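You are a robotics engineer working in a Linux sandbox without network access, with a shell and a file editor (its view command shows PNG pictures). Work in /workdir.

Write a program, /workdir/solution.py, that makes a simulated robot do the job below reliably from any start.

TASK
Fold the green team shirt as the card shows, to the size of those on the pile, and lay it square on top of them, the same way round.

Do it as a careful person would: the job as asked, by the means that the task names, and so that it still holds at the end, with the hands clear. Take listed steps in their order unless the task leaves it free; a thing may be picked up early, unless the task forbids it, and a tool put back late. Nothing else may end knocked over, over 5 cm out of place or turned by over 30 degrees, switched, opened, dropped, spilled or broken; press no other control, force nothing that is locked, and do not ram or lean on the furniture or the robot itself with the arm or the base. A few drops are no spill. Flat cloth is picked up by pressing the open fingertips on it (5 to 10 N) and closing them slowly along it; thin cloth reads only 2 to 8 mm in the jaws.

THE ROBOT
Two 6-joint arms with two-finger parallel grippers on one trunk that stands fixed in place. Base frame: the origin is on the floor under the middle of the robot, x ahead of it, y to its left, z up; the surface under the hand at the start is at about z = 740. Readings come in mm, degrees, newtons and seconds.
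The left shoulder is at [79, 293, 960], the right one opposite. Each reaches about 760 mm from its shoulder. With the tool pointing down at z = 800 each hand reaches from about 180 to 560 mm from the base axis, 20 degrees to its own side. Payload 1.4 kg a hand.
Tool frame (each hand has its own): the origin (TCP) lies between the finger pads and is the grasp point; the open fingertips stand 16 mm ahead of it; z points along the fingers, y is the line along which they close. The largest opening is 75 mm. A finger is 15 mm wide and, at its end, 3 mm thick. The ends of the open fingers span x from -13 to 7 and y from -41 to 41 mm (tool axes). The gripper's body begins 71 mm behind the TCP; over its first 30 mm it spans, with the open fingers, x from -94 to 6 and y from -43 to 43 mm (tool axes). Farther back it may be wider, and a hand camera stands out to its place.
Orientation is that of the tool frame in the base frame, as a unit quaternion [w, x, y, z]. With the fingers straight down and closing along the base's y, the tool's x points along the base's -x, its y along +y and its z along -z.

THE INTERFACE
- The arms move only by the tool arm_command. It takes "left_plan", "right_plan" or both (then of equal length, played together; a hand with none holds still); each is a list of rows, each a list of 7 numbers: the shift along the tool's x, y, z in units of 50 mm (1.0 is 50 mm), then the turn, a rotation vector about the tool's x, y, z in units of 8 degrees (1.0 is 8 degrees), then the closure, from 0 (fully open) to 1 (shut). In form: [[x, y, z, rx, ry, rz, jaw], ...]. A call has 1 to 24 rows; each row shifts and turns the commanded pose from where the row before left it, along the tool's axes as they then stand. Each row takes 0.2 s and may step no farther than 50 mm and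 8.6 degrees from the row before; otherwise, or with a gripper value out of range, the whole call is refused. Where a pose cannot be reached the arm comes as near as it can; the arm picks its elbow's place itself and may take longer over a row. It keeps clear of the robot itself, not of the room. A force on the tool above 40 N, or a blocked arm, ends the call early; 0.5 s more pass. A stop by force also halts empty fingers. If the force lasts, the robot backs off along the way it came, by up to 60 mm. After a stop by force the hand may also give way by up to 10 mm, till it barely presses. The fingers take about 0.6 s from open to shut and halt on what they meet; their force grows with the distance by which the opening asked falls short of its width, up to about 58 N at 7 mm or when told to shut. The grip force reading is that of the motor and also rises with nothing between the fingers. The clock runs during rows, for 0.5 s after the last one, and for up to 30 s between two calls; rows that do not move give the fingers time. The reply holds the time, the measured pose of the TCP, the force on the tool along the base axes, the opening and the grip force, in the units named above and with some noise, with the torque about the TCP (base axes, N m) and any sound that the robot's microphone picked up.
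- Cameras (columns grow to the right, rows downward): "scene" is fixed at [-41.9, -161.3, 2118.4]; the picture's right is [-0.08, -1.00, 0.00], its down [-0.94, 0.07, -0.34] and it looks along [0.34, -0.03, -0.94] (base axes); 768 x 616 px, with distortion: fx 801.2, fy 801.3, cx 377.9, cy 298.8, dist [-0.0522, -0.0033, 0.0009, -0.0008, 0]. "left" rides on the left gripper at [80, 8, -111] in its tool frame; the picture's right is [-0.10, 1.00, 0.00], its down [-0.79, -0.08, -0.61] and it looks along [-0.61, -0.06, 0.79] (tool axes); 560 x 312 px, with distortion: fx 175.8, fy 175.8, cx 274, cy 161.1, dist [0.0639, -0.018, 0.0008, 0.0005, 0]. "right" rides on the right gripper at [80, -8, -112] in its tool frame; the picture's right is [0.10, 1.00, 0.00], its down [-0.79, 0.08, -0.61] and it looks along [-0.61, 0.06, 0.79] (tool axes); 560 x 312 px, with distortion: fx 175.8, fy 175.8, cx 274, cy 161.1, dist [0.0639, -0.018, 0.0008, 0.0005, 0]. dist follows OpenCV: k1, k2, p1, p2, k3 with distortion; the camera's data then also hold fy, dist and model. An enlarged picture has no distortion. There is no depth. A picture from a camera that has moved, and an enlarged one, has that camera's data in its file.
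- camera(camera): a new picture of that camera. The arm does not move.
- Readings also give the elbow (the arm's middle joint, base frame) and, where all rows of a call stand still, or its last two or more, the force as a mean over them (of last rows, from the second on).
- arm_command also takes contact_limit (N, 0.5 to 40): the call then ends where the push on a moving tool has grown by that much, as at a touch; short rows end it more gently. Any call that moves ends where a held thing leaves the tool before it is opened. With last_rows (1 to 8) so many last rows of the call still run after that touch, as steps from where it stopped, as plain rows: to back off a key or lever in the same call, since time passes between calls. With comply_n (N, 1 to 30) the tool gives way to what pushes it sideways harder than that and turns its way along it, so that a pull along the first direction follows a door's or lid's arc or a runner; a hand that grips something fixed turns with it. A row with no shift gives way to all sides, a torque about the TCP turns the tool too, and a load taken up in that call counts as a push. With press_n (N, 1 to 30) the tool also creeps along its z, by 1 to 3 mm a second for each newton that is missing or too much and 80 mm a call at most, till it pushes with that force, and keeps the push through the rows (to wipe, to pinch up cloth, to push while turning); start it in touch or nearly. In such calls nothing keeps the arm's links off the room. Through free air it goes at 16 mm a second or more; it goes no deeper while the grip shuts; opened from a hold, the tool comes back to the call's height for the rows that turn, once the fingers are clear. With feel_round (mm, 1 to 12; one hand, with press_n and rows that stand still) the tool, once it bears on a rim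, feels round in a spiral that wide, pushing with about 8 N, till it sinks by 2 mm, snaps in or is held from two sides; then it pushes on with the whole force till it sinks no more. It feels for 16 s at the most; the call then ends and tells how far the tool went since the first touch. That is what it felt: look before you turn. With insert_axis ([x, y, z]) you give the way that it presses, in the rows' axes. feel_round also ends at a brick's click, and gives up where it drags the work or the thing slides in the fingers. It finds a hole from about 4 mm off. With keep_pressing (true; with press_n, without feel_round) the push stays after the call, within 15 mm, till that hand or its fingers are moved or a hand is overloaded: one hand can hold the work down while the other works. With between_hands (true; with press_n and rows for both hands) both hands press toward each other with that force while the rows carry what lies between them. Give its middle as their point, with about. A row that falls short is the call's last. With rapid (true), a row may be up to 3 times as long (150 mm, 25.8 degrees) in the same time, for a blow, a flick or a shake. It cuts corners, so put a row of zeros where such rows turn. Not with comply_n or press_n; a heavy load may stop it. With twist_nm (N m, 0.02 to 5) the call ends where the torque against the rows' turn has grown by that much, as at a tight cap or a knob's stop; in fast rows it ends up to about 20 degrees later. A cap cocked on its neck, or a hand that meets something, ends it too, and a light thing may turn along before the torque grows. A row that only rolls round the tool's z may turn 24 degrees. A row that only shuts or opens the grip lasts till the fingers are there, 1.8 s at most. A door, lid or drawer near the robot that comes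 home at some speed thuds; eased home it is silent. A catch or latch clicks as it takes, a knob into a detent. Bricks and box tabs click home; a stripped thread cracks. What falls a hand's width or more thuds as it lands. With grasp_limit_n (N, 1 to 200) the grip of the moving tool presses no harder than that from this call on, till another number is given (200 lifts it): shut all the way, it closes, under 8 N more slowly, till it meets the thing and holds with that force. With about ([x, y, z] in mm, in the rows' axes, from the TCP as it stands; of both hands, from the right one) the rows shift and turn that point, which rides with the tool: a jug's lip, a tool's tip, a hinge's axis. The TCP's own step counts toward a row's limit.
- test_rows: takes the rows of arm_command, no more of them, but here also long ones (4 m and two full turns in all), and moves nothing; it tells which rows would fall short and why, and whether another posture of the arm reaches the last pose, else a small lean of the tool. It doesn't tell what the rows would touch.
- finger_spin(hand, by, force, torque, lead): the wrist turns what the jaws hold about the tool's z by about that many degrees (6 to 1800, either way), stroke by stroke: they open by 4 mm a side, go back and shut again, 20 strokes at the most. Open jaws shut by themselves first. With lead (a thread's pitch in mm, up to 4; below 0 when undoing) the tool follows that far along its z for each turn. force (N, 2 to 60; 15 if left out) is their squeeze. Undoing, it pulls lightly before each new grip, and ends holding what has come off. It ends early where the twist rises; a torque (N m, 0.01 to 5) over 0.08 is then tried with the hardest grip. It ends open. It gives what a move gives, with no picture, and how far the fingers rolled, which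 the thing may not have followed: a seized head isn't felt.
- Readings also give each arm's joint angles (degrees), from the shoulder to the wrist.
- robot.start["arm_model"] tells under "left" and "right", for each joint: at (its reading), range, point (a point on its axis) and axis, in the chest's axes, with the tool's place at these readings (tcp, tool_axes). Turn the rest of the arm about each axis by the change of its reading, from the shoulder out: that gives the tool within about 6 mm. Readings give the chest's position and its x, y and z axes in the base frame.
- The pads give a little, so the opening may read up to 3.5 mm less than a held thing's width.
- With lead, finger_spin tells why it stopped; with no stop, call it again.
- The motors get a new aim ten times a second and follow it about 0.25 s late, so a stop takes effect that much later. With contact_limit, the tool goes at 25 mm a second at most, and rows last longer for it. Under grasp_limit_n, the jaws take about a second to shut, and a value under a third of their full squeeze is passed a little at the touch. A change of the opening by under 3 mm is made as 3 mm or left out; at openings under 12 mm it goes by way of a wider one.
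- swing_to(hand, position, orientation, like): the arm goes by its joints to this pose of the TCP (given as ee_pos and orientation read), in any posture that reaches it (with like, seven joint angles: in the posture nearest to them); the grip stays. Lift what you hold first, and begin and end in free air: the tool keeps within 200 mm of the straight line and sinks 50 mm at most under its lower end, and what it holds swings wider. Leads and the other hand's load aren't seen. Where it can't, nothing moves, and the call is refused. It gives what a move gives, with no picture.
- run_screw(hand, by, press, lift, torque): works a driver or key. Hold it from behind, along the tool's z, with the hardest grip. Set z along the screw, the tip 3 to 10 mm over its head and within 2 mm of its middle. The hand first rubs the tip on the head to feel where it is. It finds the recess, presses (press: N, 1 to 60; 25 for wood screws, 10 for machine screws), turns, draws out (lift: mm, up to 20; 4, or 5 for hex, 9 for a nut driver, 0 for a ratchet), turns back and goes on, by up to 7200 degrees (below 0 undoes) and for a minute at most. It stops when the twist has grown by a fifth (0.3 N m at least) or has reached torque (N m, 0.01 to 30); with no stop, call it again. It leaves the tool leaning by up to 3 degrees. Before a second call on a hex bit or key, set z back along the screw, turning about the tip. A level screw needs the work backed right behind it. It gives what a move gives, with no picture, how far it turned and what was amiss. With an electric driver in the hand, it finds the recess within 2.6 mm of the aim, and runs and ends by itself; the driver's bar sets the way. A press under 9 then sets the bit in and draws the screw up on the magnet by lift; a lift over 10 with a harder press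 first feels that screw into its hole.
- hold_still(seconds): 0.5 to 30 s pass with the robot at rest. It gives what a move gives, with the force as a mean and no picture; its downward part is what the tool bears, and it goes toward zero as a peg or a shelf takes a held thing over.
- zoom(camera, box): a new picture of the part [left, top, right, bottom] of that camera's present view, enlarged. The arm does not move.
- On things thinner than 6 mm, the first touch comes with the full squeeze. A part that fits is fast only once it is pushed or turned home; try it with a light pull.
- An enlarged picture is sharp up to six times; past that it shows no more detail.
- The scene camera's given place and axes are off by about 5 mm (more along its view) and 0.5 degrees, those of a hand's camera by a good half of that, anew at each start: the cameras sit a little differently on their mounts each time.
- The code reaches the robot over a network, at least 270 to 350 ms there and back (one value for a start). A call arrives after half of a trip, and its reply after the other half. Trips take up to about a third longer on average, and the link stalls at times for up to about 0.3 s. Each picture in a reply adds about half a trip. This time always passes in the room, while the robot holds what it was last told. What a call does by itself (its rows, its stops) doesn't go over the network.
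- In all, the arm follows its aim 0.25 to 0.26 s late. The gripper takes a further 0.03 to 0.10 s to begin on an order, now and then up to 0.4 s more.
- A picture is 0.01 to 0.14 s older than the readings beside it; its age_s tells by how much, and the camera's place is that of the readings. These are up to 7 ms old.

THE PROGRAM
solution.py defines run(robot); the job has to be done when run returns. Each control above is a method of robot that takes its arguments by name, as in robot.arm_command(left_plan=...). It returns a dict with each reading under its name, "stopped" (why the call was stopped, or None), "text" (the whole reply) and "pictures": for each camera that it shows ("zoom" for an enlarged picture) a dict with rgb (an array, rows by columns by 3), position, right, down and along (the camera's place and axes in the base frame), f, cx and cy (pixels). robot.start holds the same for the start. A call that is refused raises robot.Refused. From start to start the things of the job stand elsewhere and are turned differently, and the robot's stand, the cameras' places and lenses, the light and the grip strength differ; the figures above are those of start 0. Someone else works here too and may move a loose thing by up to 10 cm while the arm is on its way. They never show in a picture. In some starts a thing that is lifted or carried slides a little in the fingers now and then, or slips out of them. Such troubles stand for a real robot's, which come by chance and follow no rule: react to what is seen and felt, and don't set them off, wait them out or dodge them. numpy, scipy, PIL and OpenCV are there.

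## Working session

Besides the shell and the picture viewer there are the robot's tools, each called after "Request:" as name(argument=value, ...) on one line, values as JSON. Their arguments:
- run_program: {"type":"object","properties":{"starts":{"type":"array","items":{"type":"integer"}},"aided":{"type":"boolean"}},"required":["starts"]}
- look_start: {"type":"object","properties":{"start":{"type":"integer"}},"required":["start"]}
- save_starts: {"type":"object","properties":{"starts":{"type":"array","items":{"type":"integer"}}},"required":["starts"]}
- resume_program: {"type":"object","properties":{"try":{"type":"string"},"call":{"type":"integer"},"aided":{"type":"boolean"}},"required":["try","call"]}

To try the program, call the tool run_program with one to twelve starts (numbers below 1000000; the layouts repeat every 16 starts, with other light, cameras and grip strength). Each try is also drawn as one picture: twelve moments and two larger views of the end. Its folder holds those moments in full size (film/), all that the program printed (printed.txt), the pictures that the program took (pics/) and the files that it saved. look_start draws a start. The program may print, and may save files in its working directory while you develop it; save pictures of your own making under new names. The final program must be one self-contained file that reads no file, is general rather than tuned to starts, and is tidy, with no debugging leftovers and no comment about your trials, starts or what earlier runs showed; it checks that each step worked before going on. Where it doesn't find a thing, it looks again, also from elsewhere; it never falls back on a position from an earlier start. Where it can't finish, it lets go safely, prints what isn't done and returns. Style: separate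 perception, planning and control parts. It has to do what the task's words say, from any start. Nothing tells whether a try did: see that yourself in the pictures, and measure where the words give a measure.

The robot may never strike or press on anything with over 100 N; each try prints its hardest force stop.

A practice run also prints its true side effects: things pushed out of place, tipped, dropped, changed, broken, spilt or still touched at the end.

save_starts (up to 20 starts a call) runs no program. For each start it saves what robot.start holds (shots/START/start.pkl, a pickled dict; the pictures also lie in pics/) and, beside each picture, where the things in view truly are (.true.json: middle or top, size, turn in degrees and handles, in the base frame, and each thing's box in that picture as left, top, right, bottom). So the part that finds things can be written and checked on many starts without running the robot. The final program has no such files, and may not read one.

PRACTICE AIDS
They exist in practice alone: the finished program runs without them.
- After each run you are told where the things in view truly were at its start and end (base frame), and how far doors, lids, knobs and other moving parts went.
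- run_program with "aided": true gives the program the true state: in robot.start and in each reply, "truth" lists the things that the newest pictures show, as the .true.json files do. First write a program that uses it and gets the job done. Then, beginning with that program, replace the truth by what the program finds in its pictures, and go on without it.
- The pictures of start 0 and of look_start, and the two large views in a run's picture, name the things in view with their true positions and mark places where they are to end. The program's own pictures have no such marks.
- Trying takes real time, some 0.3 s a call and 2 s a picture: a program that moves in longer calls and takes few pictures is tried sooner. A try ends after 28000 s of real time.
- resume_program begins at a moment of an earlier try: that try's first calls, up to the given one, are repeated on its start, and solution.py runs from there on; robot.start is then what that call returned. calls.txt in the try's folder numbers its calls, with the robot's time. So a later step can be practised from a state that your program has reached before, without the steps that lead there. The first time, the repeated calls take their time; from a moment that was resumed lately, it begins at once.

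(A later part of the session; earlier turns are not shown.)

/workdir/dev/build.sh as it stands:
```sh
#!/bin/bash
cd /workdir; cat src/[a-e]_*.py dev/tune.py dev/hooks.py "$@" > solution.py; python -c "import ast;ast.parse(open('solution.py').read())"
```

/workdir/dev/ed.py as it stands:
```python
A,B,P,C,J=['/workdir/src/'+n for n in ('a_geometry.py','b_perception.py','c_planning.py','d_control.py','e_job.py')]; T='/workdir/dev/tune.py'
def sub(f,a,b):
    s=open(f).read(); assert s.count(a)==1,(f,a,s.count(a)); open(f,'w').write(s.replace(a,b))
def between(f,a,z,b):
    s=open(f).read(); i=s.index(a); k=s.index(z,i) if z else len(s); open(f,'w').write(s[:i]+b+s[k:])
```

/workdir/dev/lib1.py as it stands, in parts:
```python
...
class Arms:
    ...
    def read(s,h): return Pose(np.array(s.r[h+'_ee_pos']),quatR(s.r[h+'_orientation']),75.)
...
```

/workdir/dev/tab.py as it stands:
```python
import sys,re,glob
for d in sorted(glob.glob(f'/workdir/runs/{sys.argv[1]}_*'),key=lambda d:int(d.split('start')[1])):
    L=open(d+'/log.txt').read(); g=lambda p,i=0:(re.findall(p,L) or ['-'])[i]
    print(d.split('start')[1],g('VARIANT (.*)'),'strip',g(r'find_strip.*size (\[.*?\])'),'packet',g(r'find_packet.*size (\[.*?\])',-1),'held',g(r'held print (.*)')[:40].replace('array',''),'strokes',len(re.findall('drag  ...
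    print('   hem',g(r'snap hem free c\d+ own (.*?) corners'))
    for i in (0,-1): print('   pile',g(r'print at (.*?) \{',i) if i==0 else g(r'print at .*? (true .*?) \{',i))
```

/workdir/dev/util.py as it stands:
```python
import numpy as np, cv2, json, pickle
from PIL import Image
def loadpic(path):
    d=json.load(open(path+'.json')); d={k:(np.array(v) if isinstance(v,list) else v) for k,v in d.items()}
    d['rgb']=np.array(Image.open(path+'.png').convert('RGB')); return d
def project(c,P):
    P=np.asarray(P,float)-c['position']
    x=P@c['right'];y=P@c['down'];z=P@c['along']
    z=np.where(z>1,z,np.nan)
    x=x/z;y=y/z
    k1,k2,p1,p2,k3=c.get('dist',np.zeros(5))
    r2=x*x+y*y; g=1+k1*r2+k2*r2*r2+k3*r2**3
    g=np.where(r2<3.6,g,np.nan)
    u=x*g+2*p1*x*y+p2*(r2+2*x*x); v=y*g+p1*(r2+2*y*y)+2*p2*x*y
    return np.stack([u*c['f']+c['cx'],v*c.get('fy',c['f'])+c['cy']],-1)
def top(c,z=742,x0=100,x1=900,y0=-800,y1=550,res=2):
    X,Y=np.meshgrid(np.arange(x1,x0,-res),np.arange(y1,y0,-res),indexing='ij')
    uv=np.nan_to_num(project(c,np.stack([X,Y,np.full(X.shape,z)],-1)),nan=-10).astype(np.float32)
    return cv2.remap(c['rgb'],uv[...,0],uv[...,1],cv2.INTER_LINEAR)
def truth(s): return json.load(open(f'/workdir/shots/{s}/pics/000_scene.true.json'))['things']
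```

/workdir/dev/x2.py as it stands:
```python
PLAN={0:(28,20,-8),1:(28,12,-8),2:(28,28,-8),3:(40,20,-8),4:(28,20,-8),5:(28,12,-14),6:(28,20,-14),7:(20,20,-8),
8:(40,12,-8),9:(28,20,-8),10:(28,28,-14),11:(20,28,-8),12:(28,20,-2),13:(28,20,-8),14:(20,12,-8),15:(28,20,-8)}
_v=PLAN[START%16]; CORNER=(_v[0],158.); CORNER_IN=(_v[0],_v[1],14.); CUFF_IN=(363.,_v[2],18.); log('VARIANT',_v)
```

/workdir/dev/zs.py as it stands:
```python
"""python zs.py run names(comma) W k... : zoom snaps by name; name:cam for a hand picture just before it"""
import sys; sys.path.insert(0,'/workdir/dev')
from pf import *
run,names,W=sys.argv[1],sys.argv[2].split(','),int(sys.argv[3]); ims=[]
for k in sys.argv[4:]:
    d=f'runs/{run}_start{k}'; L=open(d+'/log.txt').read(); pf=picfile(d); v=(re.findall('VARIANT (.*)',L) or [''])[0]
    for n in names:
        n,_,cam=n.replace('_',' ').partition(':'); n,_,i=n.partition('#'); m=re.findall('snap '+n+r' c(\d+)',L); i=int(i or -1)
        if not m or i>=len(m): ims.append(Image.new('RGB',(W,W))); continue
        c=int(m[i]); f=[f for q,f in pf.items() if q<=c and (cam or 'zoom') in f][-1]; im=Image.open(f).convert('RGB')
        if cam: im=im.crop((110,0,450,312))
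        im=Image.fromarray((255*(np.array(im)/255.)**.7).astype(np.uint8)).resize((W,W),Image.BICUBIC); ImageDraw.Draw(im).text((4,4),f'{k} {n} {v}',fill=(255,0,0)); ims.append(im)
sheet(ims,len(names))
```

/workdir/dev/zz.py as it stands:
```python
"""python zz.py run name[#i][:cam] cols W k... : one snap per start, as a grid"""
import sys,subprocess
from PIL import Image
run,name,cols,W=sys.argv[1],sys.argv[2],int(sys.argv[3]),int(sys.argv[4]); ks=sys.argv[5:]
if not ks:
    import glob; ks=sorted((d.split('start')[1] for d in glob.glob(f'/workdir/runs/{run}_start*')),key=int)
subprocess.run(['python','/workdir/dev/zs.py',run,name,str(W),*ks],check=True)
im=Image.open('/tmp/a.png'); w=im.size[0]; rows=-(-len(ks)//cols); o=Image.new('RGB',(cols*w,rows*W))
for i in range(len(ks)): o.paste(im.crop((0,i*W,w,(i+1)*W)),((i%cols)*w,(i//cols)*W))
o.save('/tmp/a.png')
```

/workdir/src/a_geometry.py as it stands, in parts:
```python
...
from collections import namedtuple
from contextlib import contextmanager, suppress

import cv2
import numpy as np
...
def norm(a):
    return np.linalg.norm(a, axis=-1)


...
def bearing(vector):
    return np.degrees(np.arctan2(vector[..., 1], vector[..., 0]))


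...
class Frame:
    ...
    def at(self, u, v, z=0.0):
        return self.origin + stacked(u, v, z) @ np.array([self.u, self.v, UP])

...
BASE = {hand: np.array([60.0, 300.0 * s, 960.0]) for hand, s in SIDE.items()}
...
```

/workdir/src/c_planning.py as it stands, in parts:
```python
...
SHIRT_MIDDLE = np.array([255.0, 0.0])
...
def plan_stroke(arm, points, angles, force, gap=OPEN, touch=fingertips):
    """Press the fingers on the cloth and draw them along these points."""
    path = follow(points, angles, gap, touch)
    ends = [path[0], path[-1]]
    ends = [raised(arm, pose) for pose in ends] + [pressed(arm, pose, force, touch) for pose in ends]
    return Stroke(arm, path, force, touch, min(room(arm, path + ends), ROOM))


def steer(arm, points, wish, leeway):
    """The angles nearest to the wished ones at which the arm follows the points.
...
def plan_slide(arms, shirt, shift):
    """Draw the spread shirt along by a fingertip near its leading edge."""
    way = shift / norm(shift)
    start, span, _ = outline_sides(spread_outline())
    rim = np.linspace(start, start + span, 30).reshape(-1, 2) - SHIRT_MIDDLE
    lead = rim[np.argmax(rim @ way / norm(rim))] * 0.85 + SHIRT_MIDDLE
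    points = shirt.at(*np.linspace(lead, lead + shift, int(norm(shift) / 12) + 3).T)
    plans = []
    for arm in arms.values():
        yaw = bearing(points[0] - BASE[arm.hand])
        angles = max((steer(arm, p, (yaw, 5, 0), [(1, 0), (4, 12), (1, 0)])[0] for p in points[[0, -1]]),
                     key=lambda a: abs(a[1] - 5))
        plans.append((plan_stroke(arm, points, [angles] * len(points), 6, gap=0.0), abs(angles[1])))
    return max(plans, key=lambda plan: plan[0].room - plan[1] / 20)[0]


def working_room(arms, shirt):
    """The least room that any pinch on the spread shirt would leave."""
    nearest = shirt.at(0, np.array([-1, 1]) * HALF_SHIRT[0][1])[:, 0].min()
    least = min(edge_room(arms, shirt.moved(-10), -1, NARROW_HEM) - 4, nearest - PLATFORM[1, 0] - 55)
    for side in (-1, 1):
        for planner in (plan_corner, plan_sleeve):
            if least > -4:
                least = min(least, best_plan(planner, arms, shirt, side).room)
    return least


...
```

```bash
cd /workdir; python - <<'E'
exec(open('/workdir/dev/ed.py').read())
between(P,'    lead = rim[np.argmax','def working_room','''    lead = rim[np.argmax(rim @ way / norm(rim))]
    plans = []
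    for arm, share in product(arms.values(), (0.85, 0.75, 0.65)):
        first = SHIRT_MIDDLE + share * lead
        points = shirt.at(*np.linspace(first, first + shift, int(norm(shift) / 12) + 3).T)
        yaw = bearing(points[0] - BASE[arm.hand])
        angles = max((steer(arm, p, (yaw, 5, 0), [(1, 0), (4, 12), (1, 0)])[0] for p in points[[0, -1]]),
                     key=lambda a: abs(a[1] - 5))
        plans.append((plan_stroke(arm, points, [angles] * len(points), 6, gap=0.0), abs(angles[1]) / 20 - 10 * share))
    return max(plans, key=lambda plan: plan[0].room - plan[1])[0]


''')
sub(A,'import contextmanager, suppress\n','import contextmanager, suppress\nfrom itertools import product\n')
E
dev/build.sh dev/x2.py; python dev/sim.py 0 1 2 3 4 5 6 7 8 9 10 11 12 14 15 2>&1 | sort | uniq -c; grep -E '====|!!|room=-|Error' /tmp/dry/log.txt | cut -c1-150 | grep -v ====; grep -B2 -A4 -E '^stroke c2' /tmp/dry/log.txt | grep -E 'find_spread|n=(7|8|9) .*op=3' | cut -c1-120;  grep -E '====|find_spread' /tmp/dry/log.txt | cut -c1-90
```

```text
     15 The shirt lies folded on the pile.
  c31 t=0.0 rt=1 right n=7 room=10 at=[693. -40. 829.] [24. 53.  0.] err=[-0. -0.  0.] F=[-0.2, -0.9, -0.4] op=3
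find_spread c31-35 cpu 0.0 -> x 251, y -13, turned -5.5 z 740
  c31 t=0.0 rt=1 left n=7 room=13 at=[698.  65. 829.] [-22.  53.  -0.] err=[-0.  0.  0.] F=[-0.1, 0.9, 0.5] op=3
find_spread c31-35 cpu 0.0 -> x 272, y 10, turned 11.9 z 740
  c31 t=0.0 rt=1 left n=7 room=10 at=[702. 147. 830.] [-15.  49.  -0.] err=[-0. -0.  0.] F=[-0.9, -0.3, 0.0] op=3
find_spread c31-35 cpu 0.0 -> x 259, y 125, turned 4.4 z 740
  c31 t=0.0 rt=1 left n=7 room=9 at=[693.  36. 829.] [-24.  53.   0.] err=[ 0. -0. -0.] F=[-0.5, -0.4, 0.1] op=3
find_spread c31-35 cpu 0.0 -> x 251, y 58, turned -5.6 z 740
  c31 t=0.0 rt=1 left n=7 room=11 at=[703. 119. 830.] [-16.  49.  -0.] err=[-0. -0.  0.] F=[1.0, -0.9, -0.3] op=3
find_spread c31-35 cpu 0.0 -> x 271, y 200, turned -10.6 z 740
  c31 t=0.0 rt=1 left n=7 room=23 at=[295.  73. 830.] [-41.   5.   0.] err=[-0. -0.  0.] F=[0.9, 0.8, -1.4] op=3
find_spread c31-35 cpu 0.0 -> x 256, y 56, turned 3.2 z 740
  c31 t=0.0 rt=1 right n=7 room=9 at=[683. -49. 830.] [24. 49.  0.] err=[-0.  0.  0.] F=[0.1, 0.9, 1.0] op=3
find_spread c31-35 cpu 0.1 -> x 263, y -60, turned -0.3 z 740
  c31 t=0.0 rt=1 left n=7 room=8 at=[691.  28. 829.] [-25.  53.   0.] err=[-0. -0.  0.] F=[-0.3, -0.4, -0.3] op=3
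find_spread c31-35 cpu 0.1 -> x 251, y 22, turned 0.5 z 740
==== start 0
==== start 1
==== start 2
find_spread c31-35 cpu 0.0 -> x 251, y -13, turned -5.5 z 740
==== start 3
==== start 4
find_spread c31-35 cpu 0.0 -> x 272, y 10, turned 11.9 z 740
==== start 5
find_spread c31-35 cpu 0.0 -> x 259, y 125, turned 4.4 z 740
==== start 6
find_spread c31-35 cpu 0.0 -> x 251, y 58, turned -5.6 z 740
==== start 7
find_spread c31-35 cpu 0.0 -> x 271, y 200, turned -10.6 z 740
==== start 8
find_spread c31-35 cpu 0.0 -> x 256, y 56, turned 3.2 z 740
==== start 9
==== start 10
==== start 11
find_spread c31-35 cpu 0.1 -> x 263, y -60, turned -0.3 z 740
==== start 12
==== start 14
==== start 15
find_spread c31-35 cpu 0.1 -> x 251, y 22, turned 0.5 z 740
```

Request:
run_program(starts=[257,258,259,260,261,263,264,265,266,268,269,270], aided=true)

```text
start 257: the program ran to its end; ended at 248 s after 139 calls; force stops 0; side effects: none; picture: runs/020_start257/film.png
truly, at the start (base frame, mm): green team shirt middle [518.0, 131.0, 742.0], its own corners (two of the hem, then the upper outer ends) [[255.0, -47.0, 742.0], [262.0, 318.0, 743.0], [650.0, 403.0, 743.0], [640.0, -146.0, 743.0]], the middle of its top edge [742.0, 127.0, 742.0], 100% lying open; folded team shirt middle [454.0, -311.0, 792.0], turned -87.0 degrees; folded team shirt middle [461.0, -314.0, 771.0], turned -86.0 degrees; folded team shirt middle [465.0, -310.0, 750.0], turned -88.0 degrees
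truly, at the end (base frame, mm): green team shirt middle [443.0, -304.0, 813.0], its own corners (two of the hem, then the upper outer ends) [[537.0, -219.0, 808.0], [539.0, -371.0, 809.0], [503.0, -273.0, 811.0], [493.0, -345.0, 814.0]], the middle of its top edge [574.0, -288.0, 793.0], 29% lying open; folded team shirt middle [447.0, -299.0, 792.0], turned -86.0 degrees; folded team shirt middle [454.0, -301.0, 771.0], turned -84.0 degrees; folded team shirt middle [459.0, -296.0, 750.0], turned -87.0 degrees
The shirt lies folded on the pile.

start 258: the program ran to its end; ended at 278 s after 152 calls; force stops 0; side effects: none; picture: runs/020_start258/film.png
truly, at the start (base frame, mm): green team shirt middle [453.0, -38.0, 742.0], its own corners (two of the hem, then the upper outer ends) [[177.0, -195.0, 742.0], [212.0, 169.0, 743.0], [606.0, 223.0, 743.0], [553.0, -323.0, 743.0]], the middle of its top edge [676.0, -59.0, 742.0], 100% lying open; folded team shirt middle [411.0, -517.0, 792.0], turned -69.0 degrees; folded team shirt middle [417.0, -522.0, 771.0], turned -68.0 degrees; folded team shirt middle [420.0, -512.0, 750.0], turned -70.0 degrees
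truly, at the end (base frame, mm): green team shirt middle [403.0, -516.0, 813.0], its own corners (two of the hem, then the upper outer ends) [[490.0, -439.0, 809.0], [509.0, -520.0, 808.0], [460.0, -468.0, 814.0], [481.0, -509.0, 809.0]], the middle of its top edge [522.0, -472.0, 804.0], 30% lying open; folded team shirt middle [413.0, -509.0, 792.0], turned -68.0 degrees; folded team shirt middle [420.0, -516.0, 771.0], turned -67.0 degrees; folded team shirt middle [423.0, -508.0, 750.0], turned -70.0 degrees; folding card middle [704.0, -594.0, 873.0], turned -88.0 degrees
The shirt lies folded on the pile.

start 259: the program ran to its end; ended at 272 s after 151 calls; force stops 0; side effects: none; picture: runs/020_start259/film.png
truly, at the start (base frame, mm): green team shirt middle [498.0, 71.0, 742.0], its own corners (two of the hem, then the upper outer ends) [[249.0, -127.0, 742.0], [228.0, 238.0, 743.0], [609.0, 352.0, 743.0], [641.0, -196.0, 743.0]], the middle of its top edge [722.0, 83.0, 742.0], 100% lying open; folded team shirt middle [461.0, -420.0, 792.0], turned -102.0 degrees
truly, at the end (base frame, mm): green team shirt middle [442.0, -409.0, 814.0], its own corners (two of the hem, then the upper outer ends) [[559.0, -399.0, 810.0], [530.0, -469.0, 810.0], [509.0, -407.0, 811.0], [487.0, -448.0, 811.0]], the middle of its top edge [572.0, -416.0, 805.0], 28% lying open; folded team shirt middle [460.0, -415.0, 792.0], turned -102.0 degrees; folded team shirt middle [462.0, -430.0, 771.0], turned -101.0 degrees; folded team shirt middle [468.0, -424.0, 750.0], turned -103.0 degrees
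The shirt lies folded on the pile.

start 260: the program ran to its end; ended at 284 s after 159 calls; force stops 0; side effects: none; picture: runs/020_start260/film.png
truly, at the start (base frame, mm): green team shirt middle [478.0, 63.0, 742.0], its own corners (two of the hem, then the upper outer ends) [[261.0, -169.0, 742.0], [186.0, 188.0, 743.0], [545.0, 358.0, 743.0], [659.0, -179.0, 743.0]], the middle of its top edge [697.0, 109.0, 742.0], 100% lying open; folded team shirt middle [355.0, -439.0, 792.0], turned -119.0 degrees; folded team shirt middle [354.0, -442.0, 771.0], turned -118.0 degrees
truly, at the end (base frame, mm): green team shirt middle [342.0, -427.0, 814.0], its own corners (two of the hem, then the upper outer ends) [[446.0, -445.0, 811.0], [391.0, -522.0, 807.0], [386.0, -431.0, 820.0], [382.0, -453.0, 807.0]], the middle of its top edge [458.0, -494.0, 804.0], 30% lying open; folded team shirt middle [358.0, -429.0, 792.0], turned -117.0 degrees; folded team shirt middle [357.0, -434.0, 771.0], turned -116.0 degrees; folded team shirt middle [365.0, -430.0, 750.0], turned -119.0 degrees; folding card middle [708.0, -447.0, 873.0], turned -90.0 degrees
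The shirt lies folded on the pile.

start 261: the program ran to its end; ended at 263 s after 146 calls; force stops 0; side effects: none; picture: runs/020_start261/film.png
truly, at the start (base frame, mm): green team shirt middle [455.0, 145.0, 742.0], its own corners (two of the hem, then the upper outer ends) [[210.0, -57.0, 742.0], [182.0, 307.0, 743.0], [560.0, 428.0, 743.0], [603.0, -119.0, 743.0]], the middle of its top edge [678.0, 162.0, 742.0], 100% lying open; folded team shirt middle [323.0, -308.0, 792.0], turned -100.0 degrees; folded team shirt middle [324.0, -322.0, 771.0], turned -99.0 degrees; folded team shirt middle [331.0, -318.0, 750.0], turned -102.0 degrees
truly, at the end (base frame, mm): green team shirt middle [316.0, -304.0, 815.0], its own corners (two of the hem, then the upper outer ends) [[420.0, -290.0, 810.0], [401.0, -360.0, 809.0], [374.0, -295.0, 816.0], [357.0, -356.0, 815.0]], the middle of its top edge [454.0, -323.0, 792.0], 27% lying open; folded team shirt middle [328.0, -306.0, 792.0], turned -100.0 degrees; folded team shirt middle [329.0, -320.0, 771.0], turned -98.0 degrees; folded team shirt middle [336.0, -316.0, 750.0], turned -101.0 degrees; folding card middle [667.0, -409.0, 873.0], turned -81.0 degrees
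The shirt lies folded on the pile.

start 263: the program ran to its end; ended at 211 s after 114 calls; force stops 0; side effects: none; picture: runs/020_start263/film.png
truly, at the start (base frame, mm): green team shirt middle [459.0, 166.0, 742.0], its own corners (two of the hem, then the upper outer ends) [[170.0, 34.0, 742.0], [237.0, 392.0, 743.0], [634.0, 412.0, 743.0], [533.0, -128.0, 743.0]], the middle of its top edge [679.0, 124.0, 742.0], 100% lying open; folded team shirt middle [320.0, -271.0, 792.0], turned -101.0 degrees; folded team shirt middle [321.0, -286.0, 771.0], turned -100.0 degrees; folded team shirt middle [327.0, -280.0, 750.0], turned -103.0 degrees
truly, at the end (base frame, mm): green team shirt middle [513.0, 191.0, 742.0], its own corners (two of the hem, then the upper outer ends) [[208.0, 104.0, 742.0], [329.0, 443.0, 744.0], [723.0, 407.0, 741.0], [543.0, -109.0, 742.0]], the middle of its top edge [724.0, 118.0, 742.0], 100% lying open; folded team shirt middle [320.0, -271.0, 792.0], turned -101.0 degrees; folded team shirt middle [321.0, -286.0, 771.0], turned -100.0 degrees; folded team shirt middle [327.0, -280.0, 750.0], turned -103.0 degrees; folding card middle [690.0, -386.0, 873.0], turned -94.0 degrees
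Letting go: the left hand holds no cloth
Letting go: the left hand holds no cloth
Letting go: the left hand holds no cloth
Letting go: the left hand holds no cloth
Letting go: the left hand holds no cloth
Letting go: the left hand holds no cloth
Not done: the corners did not go in

start 264: the program ran to its end; ended at 268 s after 156 calls; force stops 0; side effects: none; picture: runs/020_start264/film.png
truly, at the start (base frame, mm): green team shirt middle [540.0, 71.0, 742.0], its own corners (two of the hem, then the upper outer ends) [[291.0, -126.0, 742.0], [271.0, 238.0, 743.0], [651.0, 352.0, 743.0], [682.0, -196.0, 743.0]], the middle of its top edge [764.0, 83.0, 742.0], 100% lying open; folded team shirt middle [434.0, -356.0, 792.0], turned -112.0 degrees; folded team shirt middle [433.0, -365.0, 771.0], turned -111.0 degrees; folded team shirt middle [441.0, -359.0, 750.0], turned -113.0 degrees
truly, at the end (base frame, mm): green team shirt middle [415.0, -343.0, 813.0], its own corners (two of the hem, then the upper outer ends) [[523.0, -329.0, 807.0], [488.0, -437.0, 807.0], [498.0, -358.0, 808.0], [478.0, -344.0, 808.0]], the middle of its top edge [544.0, -375.0, 804.0], 31% lying open; folded team shirt middle [431.0, -346.0, 792.0], turned -110.0 degrees; folded team shirt middle [431.0, -355.0, 771.0], turned -109.0 degrees; folded team shirt middle [438.0, -350.0, 750.0], turned -112.0 degrees
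The shirt lies folded on the pile.

start 265: the program ran to its end; ended at 264 s after 142 calls; force stops 0; side effects: none; picture: runs/020_start265/film.png
truly, at the start (base frame, mm): green team shirt middle [540.0, 155.0, 742.0], its own corners (two of the hem, then the upper outer ends) [[249.0, 27.0, 742.0], [321.0, 385.0, 743.0], [718.0, 399.0, 743.0], [610.0, -139.0, 743.0]], the middle of its top edge [759.0, 111.0, 742.0], 100% lying open; folded team shirt middle [418.0, -345.0, 792.0], turned -89.0 degrees; folded team shirt middle [424.0, -350.0, 771.0], turned -88.0 degrees; folded team shirt middle [426.0, -346.0, 750.0], turned -91.0 degrees
truly, at the end (base frame, mm): green team shirt middle [398.0, -334.0, 815.0], its own corners (two of the hem, then the upper outer ends) [[502.0, -278.0, 809.0], [504.0, -389.0, 804.0], [442.0, -304.0, 812.0], [450.0, -362.0, 820.0]], the middle of its top edge [528.0, -360.0, 801.0], 29% lying open; folded team shirt middle [404.0, -326.0, 792.0], turned -89.0 degrees; folded team shirt middle [410.0, -330.0, 771.0], turned -88.0 degrees; folded team shirt middle [413.0, -326.0, 750.0], turned -90.0 degrees
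The shirt lies folded on the pile.

start 266: the program ran to its end; ended at 277 s after 153 calls; force stops 0; side effects: none; picture: runs/020_start266/film.png
truly, at the start (base frame, mm): green team shirt middle [519.0, 63.0, 742.0], its own corners (two of the hem, then the upper outer ends) [[314.0, -179.0, 742.0], [221.0, 173.0, 743.0], [571.0, 361.0, 743.0], [712.0, -170.0, 743.0]], the middle of its top edge [735.0, 121.0, 742.0], 100% lying open; folded team shirt middle [361.0, -353.0, 792.0], turned -88.0 degrees; folded team shirt middle [368.0, -358.0, 771.0], turned -87.0 degrees; folded team shirt middle [370.0, -354.0, 750.0], turned -90.0 degrees
truly, at the end (base frame, mm): green team shirt middle [352.0, -356.0, 813.0], its own corners (two of the hem, then the upper outer ends) [[465.0, -290.0, 808.0], [450.0, -404.0, 810.0], [400.0, -335.0, 812.0], [414.0, -369.0, 808.0]], the middle of its top edge [482.0, -355.0, 804.0], 30% lying open; folded team shirt middle [364.0, -350.0, 792.0], turned -86.0 degrees; folded team shirt middle [371.0, -352.0, 771.0], turned -85.0 degrees; folded team shirt middle [376.0, -348.0, 750.0], turned -88.0 degrees; folding card middle [669.0, -513.0, 873.0], turned -91.0 degrees
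The shirt lies folded on the pile.

start 268: the program ran to its end; ended at 252 s after 141 calls; force stops 0; side effects: none; picture: runs/020_start268/film.png
truly, at the start (base frame, mm): green team shirt middle [532.0, 19.0, 742.0], its own corners (two of the hem, then the upper outer ends) [[275.0, -167.0, 742.0], [269.0, 197.0, 743.0], [654.0, 296.0, 743.0], [663.0, -253.0, 743.0]], the middle of its top edge [756.0, 23.0, 742.0], 100% lying open; folded team shirt middle [331.0, -337.0, 792.0], turned -92.0 degrees; folded team shirt middle [333.0, -344.0, 771.0], turned -91.0 degrees; folded team shirt middle [339.0, -340.0, 750.0], turned -93.0 degrees
truly, at the end (base frame, mm): green team shirt middle [310.0, -342.0, 812.0], its own corners (two of the hem, then the upper outer ends) [[427.0, -270.0, 808.0], [409.0, -393.0, 808.0], [365.0, -406.0, 814.0], [358.0, -372.0, 811.0]], the middle of its top edge [444.0, -328.0, 804.0], 30% lying open; folded team shirt middle [332.0, -336.0, 792.0], turned -91.0 degrees; folded team shirt middle [336.0, -343.0, 771.0], turned -89.0 degrees; folded team shirt middle [339.0, -339.0, 750.0], turned -92.0 degrees; folding card middle [686.0, -500.0, 873.0], turned -93.0 degrees
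The shirt lies folded on the pile.

start 269: the program ran to its end; ended at 287 s after 157 calls; force stops 0; side effects: none; picture: runs/020_start269/film.png
truly, at the start (base frame, mm): green team shirt middle [489.0, 52.0, 742.0], its own corners (two of the hem, then the upper outer ends) [[249.0, -156.0, 742.0], [212.0, 207.0, 743.0], [587.0, 338.0, 743.0], [643.0, -208.0, 743.0]], the middle of its top edge [712.0, 75.0, 742.0], 100% lying open; folded team shirt middle [319.0, -358.0, 792.0], turned -103.0 degrees; folded team shirt middle [320.0, -373.0, 771.0], turned -102.0 degrees; folded team shirt middle [327.0, -366.0, 750.0], turned -105.0 degrees
truly, at the end (base frame, mm): green team shirt middle [315.0, -359.0, 813.0], its own corners (two of the hem, then the upper outer ends) [[433.0, -335.0, 809.0], [394.0, -421.0, 811.0], [376.0, -367.0, 811.0], [382.0, -392.0, 808.0]], the middle of its top edge [443.0, -385.0, 803.0], 30% lying open; folded team shirt middle [328.0, -351.0, 792.0], turned -101.0 degrees; folded team shirt middle [329.0, -366.0, 771.0], turned -100.0 degrees; folded team shirt middle [336.0, -361.0, 750.0], turned -102.0 degrees; folding card middle [630.0, -499.0, 873.0], turned -89.0 degrees
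The shirt lies folded on the pile.

start 270: the program ran to its end; ended at 270 s after 144 calls; force stops 0; side effects: none; picture: runs/020_start270/film.png
truly, at the start (base frame, mm): green team shirt middle [530.0, 168.0, 742.0], its own corners (two of the hem, then the upper outer ends) [[302.0, -53.0, 742.0], [245.0, 307.0, 743.0], [613.0, 458.0, 743.0], [698.0, -84.0, 743.0]], the middle of its top edge [751.0, 202.0, 742.0], 100% lying open; folded team shirt middle [439.0, -268.0, 792.0], turned -96.0 degrees; folded team shirt middle [441.0, -278.0, 771.0], turned -95.0 degrees; folded team shirt middle [447.0, -275.0, 750.0], turned -97.0 degrees
truly, at the end (base frame, mm): green team shirt middle [412.0, -260.0, 814.0], its own corners (two of the hem, then the upper outer ends) [[508.0, -258.0, 809.0], [496.0, -310.0, 807.0], [468.0, -222.0, 815.0], [454.0, -281.0, 808.0]], the middle of its top edge [550.0, -269.0, 802.0], 29% lying open; folded team shirt middle [427.0, -258.0, 792.0], turned -95.0 degrees; folded team shirt middle [429.0, -268.0, 771.0], turned -94.0 degrees; folded team shirt middle [435.0, -265.0, 750.0], turned -97.0 degrees
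The shirt lies folded on the pile.
```

```bash
cd /workdir; python dev/tab.py 020 | cut -c1-230; python dev/zz.py 020 end 4 400
```

```text
257 (28, 12, -8) strip [171.4 194.9 187.6] packet [243.6 199.4] held - strokes 2
   hem [[102,0,4],[86,53,8],[28,-21,14],[16,65,17],[121,1,2]] top 44
   pile [ 8.  -5.3] 1.8 true [[-124,83,24],[-119,-90,19],[114,-110,-6],[113,108,4],[127,5,-8]] top 36 [[95,74,6],[85,-75,6],[63,26,9],[41,-47,15],[127,5,-8]] top 36
   pile true [[-122,82,25],[-120,-92,28],[114,-112,-6],[114,105,5],[127,2,-9]] top 35 [[95,74,6],[87,-78,7],[58,22,9],[43,-49,12],[127,2,-9]] top 35
258 (28, 28, -8) strip [165.1 190.8 211.3] packet [235.7 205.2] held - strokes 2
   hem [[119,4,4],[125,23,4],[33,-26,13],[32,57,10],[131,5,2]] top 37
   pile [-7.4 -7.7] -1.6 true [[-121,92,13],[-132,-85,17],[95,-119,3],[101,118,6],[114,-5,2]] top 32 [[98,36,6],[84,-46,6],[58,23,12],[63,-24,7],[114,-5,2]] top 32
   pile true [[-120,90,14],[-134,-87,12],[96,-120,2],[98,116,7],[115,-7,2]] top 30 [[98,36,7],[85,-46,6],[59,20,12],[63,-25,7],[115,-7,2]] top 30
259 (40, 20, -8) strip [175.4 188.5 194.3] packet [226.6 198.1] held - strokes 2
   hem [[107,-4,5],[105,22,4],[-10,-9,17],[20,51,10],[109,-12,2]] top 45
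   pile [-11.4  10. ] 2.2 true [[-129,-82,31],[89,-113,4],[116,82,0],[-125,101,25],[108,23,4]] top 37 [[93,38,9],[77,-39,9],[44,18,14],[32,-26,9],[108,23,4]] top 37
   pile true [[-126,-86,30],[92,-112,4],[116,82,-1],[-125,97,27],[110,22,3]] top 35 [[94,36,8],[80,-38,8],[46,18,9],[33,-27,9],[110,22,3]] top 35
260 (28, 20, -8) strip [172.  205.9 208.9] packet [233.3 215.7] held - strokes 2
   hem [[105,-3,3],[120,22,4],[32,-22,7],[17,21,25],[126,-1,2]] top 43
   pile [-1.6 -6.3] -3.7 true [[-118,-91,29],[89,-120,-6],[117,94,9],[-115,103,18],[118,-11,2]] top 36 [[87,27,10],[71,-67,6],[29,16,21],[33,-9,5],[118,-11,2]] top 36
   pile true [[-116,-95,29],[89,-122,-5],[116,90,11],[-117,100,20],[119,-13,2]] top 35 [[86,26,9],[72,-68,5],[26,11,18],[32,-10,5],[119,-13,2]] top 35
261 (28, 12, -14) strip [156.7 179.2 189. ] packet [238.5 187.6] held - strokes 2
   hem [[92,17,17],[107,42,6],[7,-12,12],[31,57,11],[119,-2,2]] top 42
   pile [11.8  2.1] 0.0 true [[-120,-68,34],[102,-107,-2],[108,109,0],[-115,94,18],[127,5,-10]] top 40 [[89,31,10],[80,-38,6],[43,19,18],[37,-44,20],[127,5,-10]] top 40
   pile true [[-118,-67,25],[102,-108,-3],[108,108,-1],[-115,93,18],[127,5,-10]] top 39 [[88,32,8],[81,-41,7],[43,19,14],[37,-44,13],[127,5,-10]] top 39
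263 (20, 20, -8) strip - packet - held - strokes 0
   hem -
   pile -
   pile -
264 (40, 12, -8) strip [173.7 182.8 206.3] packet [236.7 210. ] held - strokes 2
   hem [[106,3,4],[113,26,4],[18,-10,11],[17,22,17],[123,8,2]] top 43
   pile [-5.2 -4.8] 7.3 true [[-119,-95,27],[101,-119,-1],[94,107,-2],[-129,74,30],[117,14,2]] top 39 [[81,48,5],[86,-65,6],[67,12,7],[43,20,9],[117,14,2]] top 39
   pile true [[-118,-98,27],[100,-121,-2],[87,112,-4],[-131,73,29],[116,11,2]] top 38 [[81,47,5],[85,-66,5],[67,12,6],[43,18,6],[116,11,2]] top 38
265 (28, 20, -8) strip [159.1 202.9 198.7] packet [232.3 205.4] held - strokes 2
   hem [[94,11,3],[118,33,5],[18,-47,6],[29,17,9],[118,8,2]] top 48
   pile [  4.5 -21. ] -6.4 true [[-117,-90,12],[106,-115,3],[110,100,15],[-110,99,18],[119,-23,0]] top 37 [[99,48,7],[96,-49,2],[36,31,13],[46,-30,23],[119,-23,0]] top 37
   pile true [[-109,-101,18],[112,-119,2],[108,96,12],[-104,91,19],[123,-36,-1]] top 43 [[99,46,7],[99,-65,2],[38,21,10],[45,-37,18],[123,-36,-1]] top 43
266 (28, 28, -14) strip [186.9 207.4 211.6] packet [234.3 214.6] held - strokes 2
   hem [[126,-24,4],[124,18,4],[36,-8,21],[37,35,14],[130,-7,2]] top 46
   pile [-3.6 -8.8] -3.7 true [[-115,102,20],[-118,-103,27],[95,-120,0],[105,113,11],[118,-8,2]] top 33 [[106,55,6],[84,-57,8],[38,15,10],[49,-21,6],[118,-8,2]] top 33
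   pile true [[-114,101,22],[-119,-103,28],[92,-125,1],[104,110,13],[117,-13,2]] top 33 [[105,53,6],[82,-60,8],[37,12,10],[49,-22,6],[117,-13,2]] top 33
268 (28, 20, -2) strip [174.9 179.9 120.4] packet [233.7 220.3] held - strokes 2
   hem [[107,-38,5],[95,-7,4],[-1,16,15],[4,60,12],[112,-15,2]] top 48
   pile [-8.2  3.8] 0.7 true [[-128,96,18],[-128,-86,31],[91,-105,-2],[102,105,11],[110,9,2]] top 37 [[96,66,7],[75,-57,5],[32,-68,20],[27,-36,10],[110,9,2]] top 37
   pile true [[-130,94,17],[-126,-88,29],[85,-111,-7],[100,105,12],[112,10,2]] top 35 [[94,68,6],[78,-56,6],[34,-69,12],[27,-36,9],[112,10,2]] top 35
269 (28, 20, -8) strip [170.7 197.2 221.7] packet [233.1 221.9] held - strokes 2
   hem [[110,-11,6],[101,20,5],[17,-21,12],[26,33,15],[118,-10,2]] top 41
   pile [ 1.6 -6.5] -0.9 true [[-123,-102,16],[91,-126,-11],[106,116,5],[-114,91,18],[120,-7,0]] top 37 [[101,37,7],[80,-54,10],[51,-5,10],[62,-29,6],[120,-7,0]] top 37
   pile true [[-126,-105,21],[88,-127,-13],[105,112,9],[-116,88,19],[119,-11,1]] top 35 [[100,36,7],[78,-56,9],[50,-7,9],[61,-30,6],[119,-11,1]] top 35
270 (20, 12, -8) strip [167.4 198.6 210.8] packet [238.4 207.3] held - strokes 2
   hem [[111,4,4],[106,11,12],[40,-44,10],[33,13,21],[132,-11,2]] top 43
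   pile [ 3.7 -2. ] -0.7 true [[-119,-96,26],[103,-110,-1],[95,114,-1],[-120,92,17],[124,3,0]] top 35 [[80,9,5],[72,-43,6],[38,41,22],[30,-21,6],[124,3,0]] top 35
   pile true [[-115,-99,27],[103,-113,-3],[96,112,1],[-117,89,23],[123,0,0]] top 35 [[81,7,7],[73,-46,5],[38,39,13],[29,-21,6],[123,0,0]] top 35
```

View /tmp/a.png

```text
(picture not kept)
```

```bash
cd /workdir; sed -n '12,75p' runs/020_start263/log.txt | cut -c1-200
```

```text
  c16 t=20.7 rt=39 left n=9 room=12 at=[394. 255. 986.] [10. 12. 18.] err=[-0.1 -0.   0.2] F=[-4.0, 1.9, -1.9] op=74.9
  c16 t=20.7 rt=39 right n=9 room=12 at=[ 394. -256.  985.] [-10.  12. -18.] err=[-0.9 -0.9 -0.1] F=[-6.6, -2.5, -4.0] op=74.9
  c19 t=23.7 rt=46 left n=5 room=12 at=[320. 137. 877.] [-10. -14.  10.] err=[ 2.6 -0.7  1. ] F=[0.7, -0.7, 1.9] op=74.9
  c19 t=23.7 rt=46 right n=5 room=12 at=[ 317. -138.  877.] [ 10. -14. -10.] err=[ 0.  -0.8  1.1] F=[4.2, 1.6, 1.8] op=74.9
  c22 t=27.1 rt=53 left n=7 room=9 at=[297. 303. 999.] [ 35.  -8. -16.] err=[ 2.4  1.1 -0.8] F=[2.0, -0.2, -1.8] op=74.9
  c22 t=27.1 rt=53 right n=7 room=9 at=[ 296. -303.  998.] [-35.  -8.  16.] err=[ 1.6 -1.7 -1.8] F=[3.1, -0.1, 1.7] op=74.9
  c25 t=30.1 rt=59 left n=5 room=11 at=[299. 478. 979.] [20. 10. -0.] err=[-0.8 -1.8 -0.7] F=[-3.5, -2.7, -3.4] op=74.9
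  c25 t=30.1 rt=59 right n=5 room=11 at=[ 298. -478.  980.] [-20.  10.   0.] err=[-2.1  2.5 -0.4] F=[-3.5, 3.4, -2.4] op=74.9
   fit 19 views; from x 200, y 204, turned -12.0 -> x 191, y 213, turned -10.1 size [] doubt 6.7 true [[11,-180,2],[14,184,3],[401,274,3],[397,-276,3],[496,-2,2]] top 7
survey c0-28 cpu 1.6 -> x 191, y 213, turned -10.1 z 740
    true own [[11,-180,2],[14,184,3],[401,274,3],[397,-276,3],[496,-2,2]] top 7 corners [[11,-180,2],[397,-276,3],[401,274,3],[14,184,3],[496,-2,2]] top 7
    errors [ 1.  -0.   2.5  0.5 -0.3 -2.5  7.5 -2.5  6.7  1.2  1.5 -5.4] [ 0.  -0.6  1.9 -2.7  2.8  0.5 -3.5 -7.4  4.5 -4.8  2.  -6.8] [-2.   5.4 -6.1 -0.4  0.4  0.1]
  c29 t=37.4 rt=75 left n=12 room=26 at=[623. 135. 827.] [-16.  45.   0.] err=[-1.8  0.5  1. ] F=[-6.3, 1.8, 1.2] op=0.0
  c29 t=37.4 rt=75 right n=12 room=19 at=[ 300. -481.  979.] [-20.  10.   0.] err=[ 0.5 -1.2 -0.8] F=[1.5, -0.5, 0.8] op=74.9
  c30 t=41.3 rt=124 left n=15 room=17 at=[687. 120. 753.] [-16.  43.  -0.] err=[ 31.5 -12.   48.9] F=[-5.1, 1.7, 6.4] op=0.0
  c31 t=43.6 rt=154 left n=7 room=13 at=[694. 119. 826.] [-16.  45.  -0.] err=[-0.3 -2.6 -4.5] F=[-3.9, 2.0, -1.5] op=0.0
stroke c28-31 cpu 0.1 -> None
  c32 t=47.1 rt=161 left n=13 room=12 at=[394. 325. 975.] [-30.  -5.   8.] err=[ 2.2 -2.3 -1. ] F=[7.7, -1.6, 1.9] op=74.9
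  c32 t=47.1 rt=161 right n=13 room=9 at=[344.  29. 977.] [10.  2. 16.] err=[ 0.8 -0.2  1.3] F=[4.6, 3.2, 1.8] op=74.9
   fit 3 views; from x 248, y 204, turned -10.1 -> x 253, y 205, turned -10.9 size [] doubt 1.1 true [[10,-181,2],[10,179,2],[395,270,1],[392,-275,1],[494,-3,2]] top 7
find_spread c31-35 cpu 0.1 -> x 253, y 205, turned -10.9 z 740
    true own [[10,-181,2],[10,179,2],[395,270,1],[392,-275,1],[494,-3,2]] top 7 corners [[10,-181,2],[392,-275,1],[395,270,1],[10,179,2],[494,-3,2]] top 7
  c36 t=53.0 rt=173 left n=13 room=17 at=[684. 113. 828.] [-17.  49.   0.] err=[-0.7  1.   2. ] F=[-2.3, 0.6, 0.5] op=0.0
  c36 t=53.0 rt=173 right n=13 room=10 at=[ 300. -478.  980.] [-20.  10.   0.] err=[ 0.3  2.3 -0.1] F=[2.8, -1.5, 0.9] op=74.9
  c37 t=56.0 rt=207 left n=11 room=17 at=[697. 108. 753.] [-17.  48.   0.] err=[ 33.8 -10.7  53.3] F=[-4.1, 1.3, 7.0] op=0.0
  c38 t=58.3 rt=236 left n=7 room=15 at=[704. 107. 826.] [-17.  49.  -0.] err=[ 1.  -0.5 -3.8] F=[-11.0, 3.3, -1.2] op=0.0
stroke c35-38 cpu 0.1 -> None
  c39 t=61.8 rt=241 left n=13 room=11 at=[406. 324. 975.] [-31.  -5.   8.] err=[ 1.2 -1.8 -1.4] F=[8.1, -2.5, 2.6] op=74.9
  c39 t=61.8 rt=241 right n=13 room=8 at=[352.  26. 977.] [ 9.  1. 16.] err=[-1.  -1.3  1.2] F=[-9.7, -8.6, -5.2] op=74.9
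   fit 3 views; from x 264, y 204, turned -10.9 -> x 264, y 203, turned -11.1 size [] doubt 1.2 true [[10,-182,2],[11,179,2],[394,270,1],[392,-276,1],[493,-3,2]] top 7
find_spread c38-42 cpu 0.1 -> x 264, y 203, turned -11.1 z 740
    true own [[10,-182,2],[11,179,2],[394,270,1],[392,-276,1],[493,-3,2]] top 7 corners [[10,-182,2],[392,-276,1],[394,270,1],[11,179,2],[493,-3,2]] top 7
  c43 t=64.9 rt=250 left n=2 room=8 at=[393. 331. 974.] [-41.  -5.   0.] err=[ 3.  -0.8 -2.2] F=[3.7, -1.4, 0.8] op=74.9
  c43 t=64.9 rt=250 right n=2 room=8 at=[332.  30. 974.] [-1. -5. 16.] err=[ 0.8 -2.3 -1.4] F=[9.5, 7.3, 4.5] op=74.9
   cover 0.99
   cover 0.70
   fit 3 views; from x 264, y 203, turned -11.1 -> x 261, y 200, turned -10.7 size [] doubt 1.3 true [[12,-179,2],[15,182,2],[399,271,1],[393,-274,1],[497,-2,2]] top 7
  c47 t=70.2 rt=261 right n=13 room=9 at=[ 299. -480.  980.] [-20.  10.   0.] err=[-0.5 -0.2 -0.1] F=[4.0, -3.4, 3.1] op=74.9
  c48 t=72.7 rt=263 left n=8 room=15 at=[313. 374. 789.] [-11.  -6.  -2.] err=[ 1.9 -0.   2. ] F=[0.6, 0.0, 2.0] op=44.3
  c49 t=76.5 rt=307 left n=14 room=47 at=[310. 355. 759.] [-11.  -6.  -1.] err=[3.4 4.9 9.6] F=[1.9, 2.3, 8.3] op=0.0
  c50 t=78.2 rt=325 left n=4 room=52 at=[309. 355. 761.] [-11.  -6.  -1.] err=[-1.8  0.  -1.1] F=[0.0, 1.6, -0.7] op=40.0
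  c51 t=79.9 rt=338 right n=4 room=18 at=[ 298. -480.  981.] [-20.  10.   0.] err=[-1.3  0.1 -1.4] F=[-0.5, 0.8, -0.6] op=74.9
  c52 t=82.0 rt=350 left n=6 room=25 at=[309. 355. 907.] [-11.  -6.  -1.] err=[-1.2 -0.3 -3.2] F=[0.5, 0.0, -3.0] op=40.0
  c53 t=84.1 rt=352 right n=6 room=18 at=[ 298. -480.  981.] [-20.  10.   0.] err=[-1.2  0.1 -1.3] F=[-0.1, 0.1, -0.5] op=74.9
  c54 t=87.6 rt=356 left n=13 room=12 at=[393. 325. 976.] [-30.  -4.   8.] err=[-0.1 -0.5  0.1] F=[-3.9, 1.0, -2.9] op=72.7
  c54 t=87.6 rt=356 right n=13 room=10 at=[340.  27. 976.] [10.  1. 16.] err=[-2.1 -0.4  0.8] F=[-8.4, -8.1, -4.1] op=74.9
   cover 0.99
   cover 0.73
   fit 3 views; from x 261, y 200, turned -10.7 -> x 261, y 202, turned -11.6 size [] doubt 1.5 true [[11,-178,2],[13,177,2],[397,277,1],[398,-270,2],[495,4,2]] top 12
  c58 t=92.8 rt=363 right n=13 room=11 at=[ 299. -479.  980.] [-20.  10.   0.] err=[-0.8  0.7 -0.3] F=[2.9, -1.3, 1.3] op=74.9
  c59 t=95.3 rt=365 left n=8 room=18 at=[316. 376. 790.] [-12.  -6.  -5.] err=[2.1 0.5 1.8] F=[0.0, 0.4, 1.1] op=43.9
  c60 t=99.0 rt=392 left n=14 room=51 at=[315. 360. 758.] [-12.  -6.  -4.] err=[ 4.8  7.1 12.1] F=[2.8, 3.6, 9.5] op=0.0
  c61 t=100.7 rt=409 left n=4 room=52 at=[312. 359. 761.] [-12.  -6.  -4.] err=[-2.8 -1.4 -0.1] F=[0.6, -0.2, 0.8] op=40.0
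  c62 t=102.4 rt=426 right n=4 room=18 at=[ 298. -479.  980.] [-20.   9.   0.] err=[-1.5  0.5 -2.2] F=[0.1, 0.9, -1.1] op=74.9
  c63 t=104.5 rt=436 left n=6 room=24 at=[314. 359. 907.] [-12.  -6.  -4.] err=[-1.  -1.2 -3.1] F=[-0.1, 0.0, -2.3] op=40.0
  c64 t=106.6 rt=438 right n=6 room=18 at=[ 298. -478.  980.] [-20.  10.   0.] err=[-1.5  0.7 -2.2] F=[-0.5, 0.0, -0.6] op=74.9
  c65 t=110.2 rt=442 left n=13 room=11 at=[407. 323. 976.] [-31.  -4.   8.] err=[ 1.4 -0.6  0.3] F=[-1.9, -0.7, -0.6] op=74.9
  c65 t=110.2 rt=442 right n=13 room=9 at=[348.  25. 976.] [ 8.  1. 16.] err=[-1.6 -1.4  0.6] F=[-9.1, -7.9, -4.7] op=74.9
   cover 0.99
   cover 0.50
   fit 3 views; from x 261, y 202, turned -11.6 -> x 259, y 221, turned -13.5 size [] doubt 1.5 true [[13,-181,2],[14,182,3],[397,276,1],[400,-272,2],[495,3,2]] top 6
  c69 t=115.3 rt=451 right n=13 room=10 at=[ 300. -479.  979.] [-20.  10.   0.] err=[-0.2  0.7 -0.9] F=[5.1, -4.8, 3.0] op=74.9
  c70 t=117.8 rt=453 left n=8 room=16 at=[319. 392. 791.] [-14.  -6.  -8.] err=[ 1.3 -1.2  1.3] F=[0.5, -0.6, 0.9] op=44.3
  c71 t=121.5 rt=474 left n=14 room=47 at=[322. 382. 757.] [-14.  -5.  -6.] err=[ 7.  10.8 14.8] F=[1.1, 3.6, 12.3] op=0.0
```

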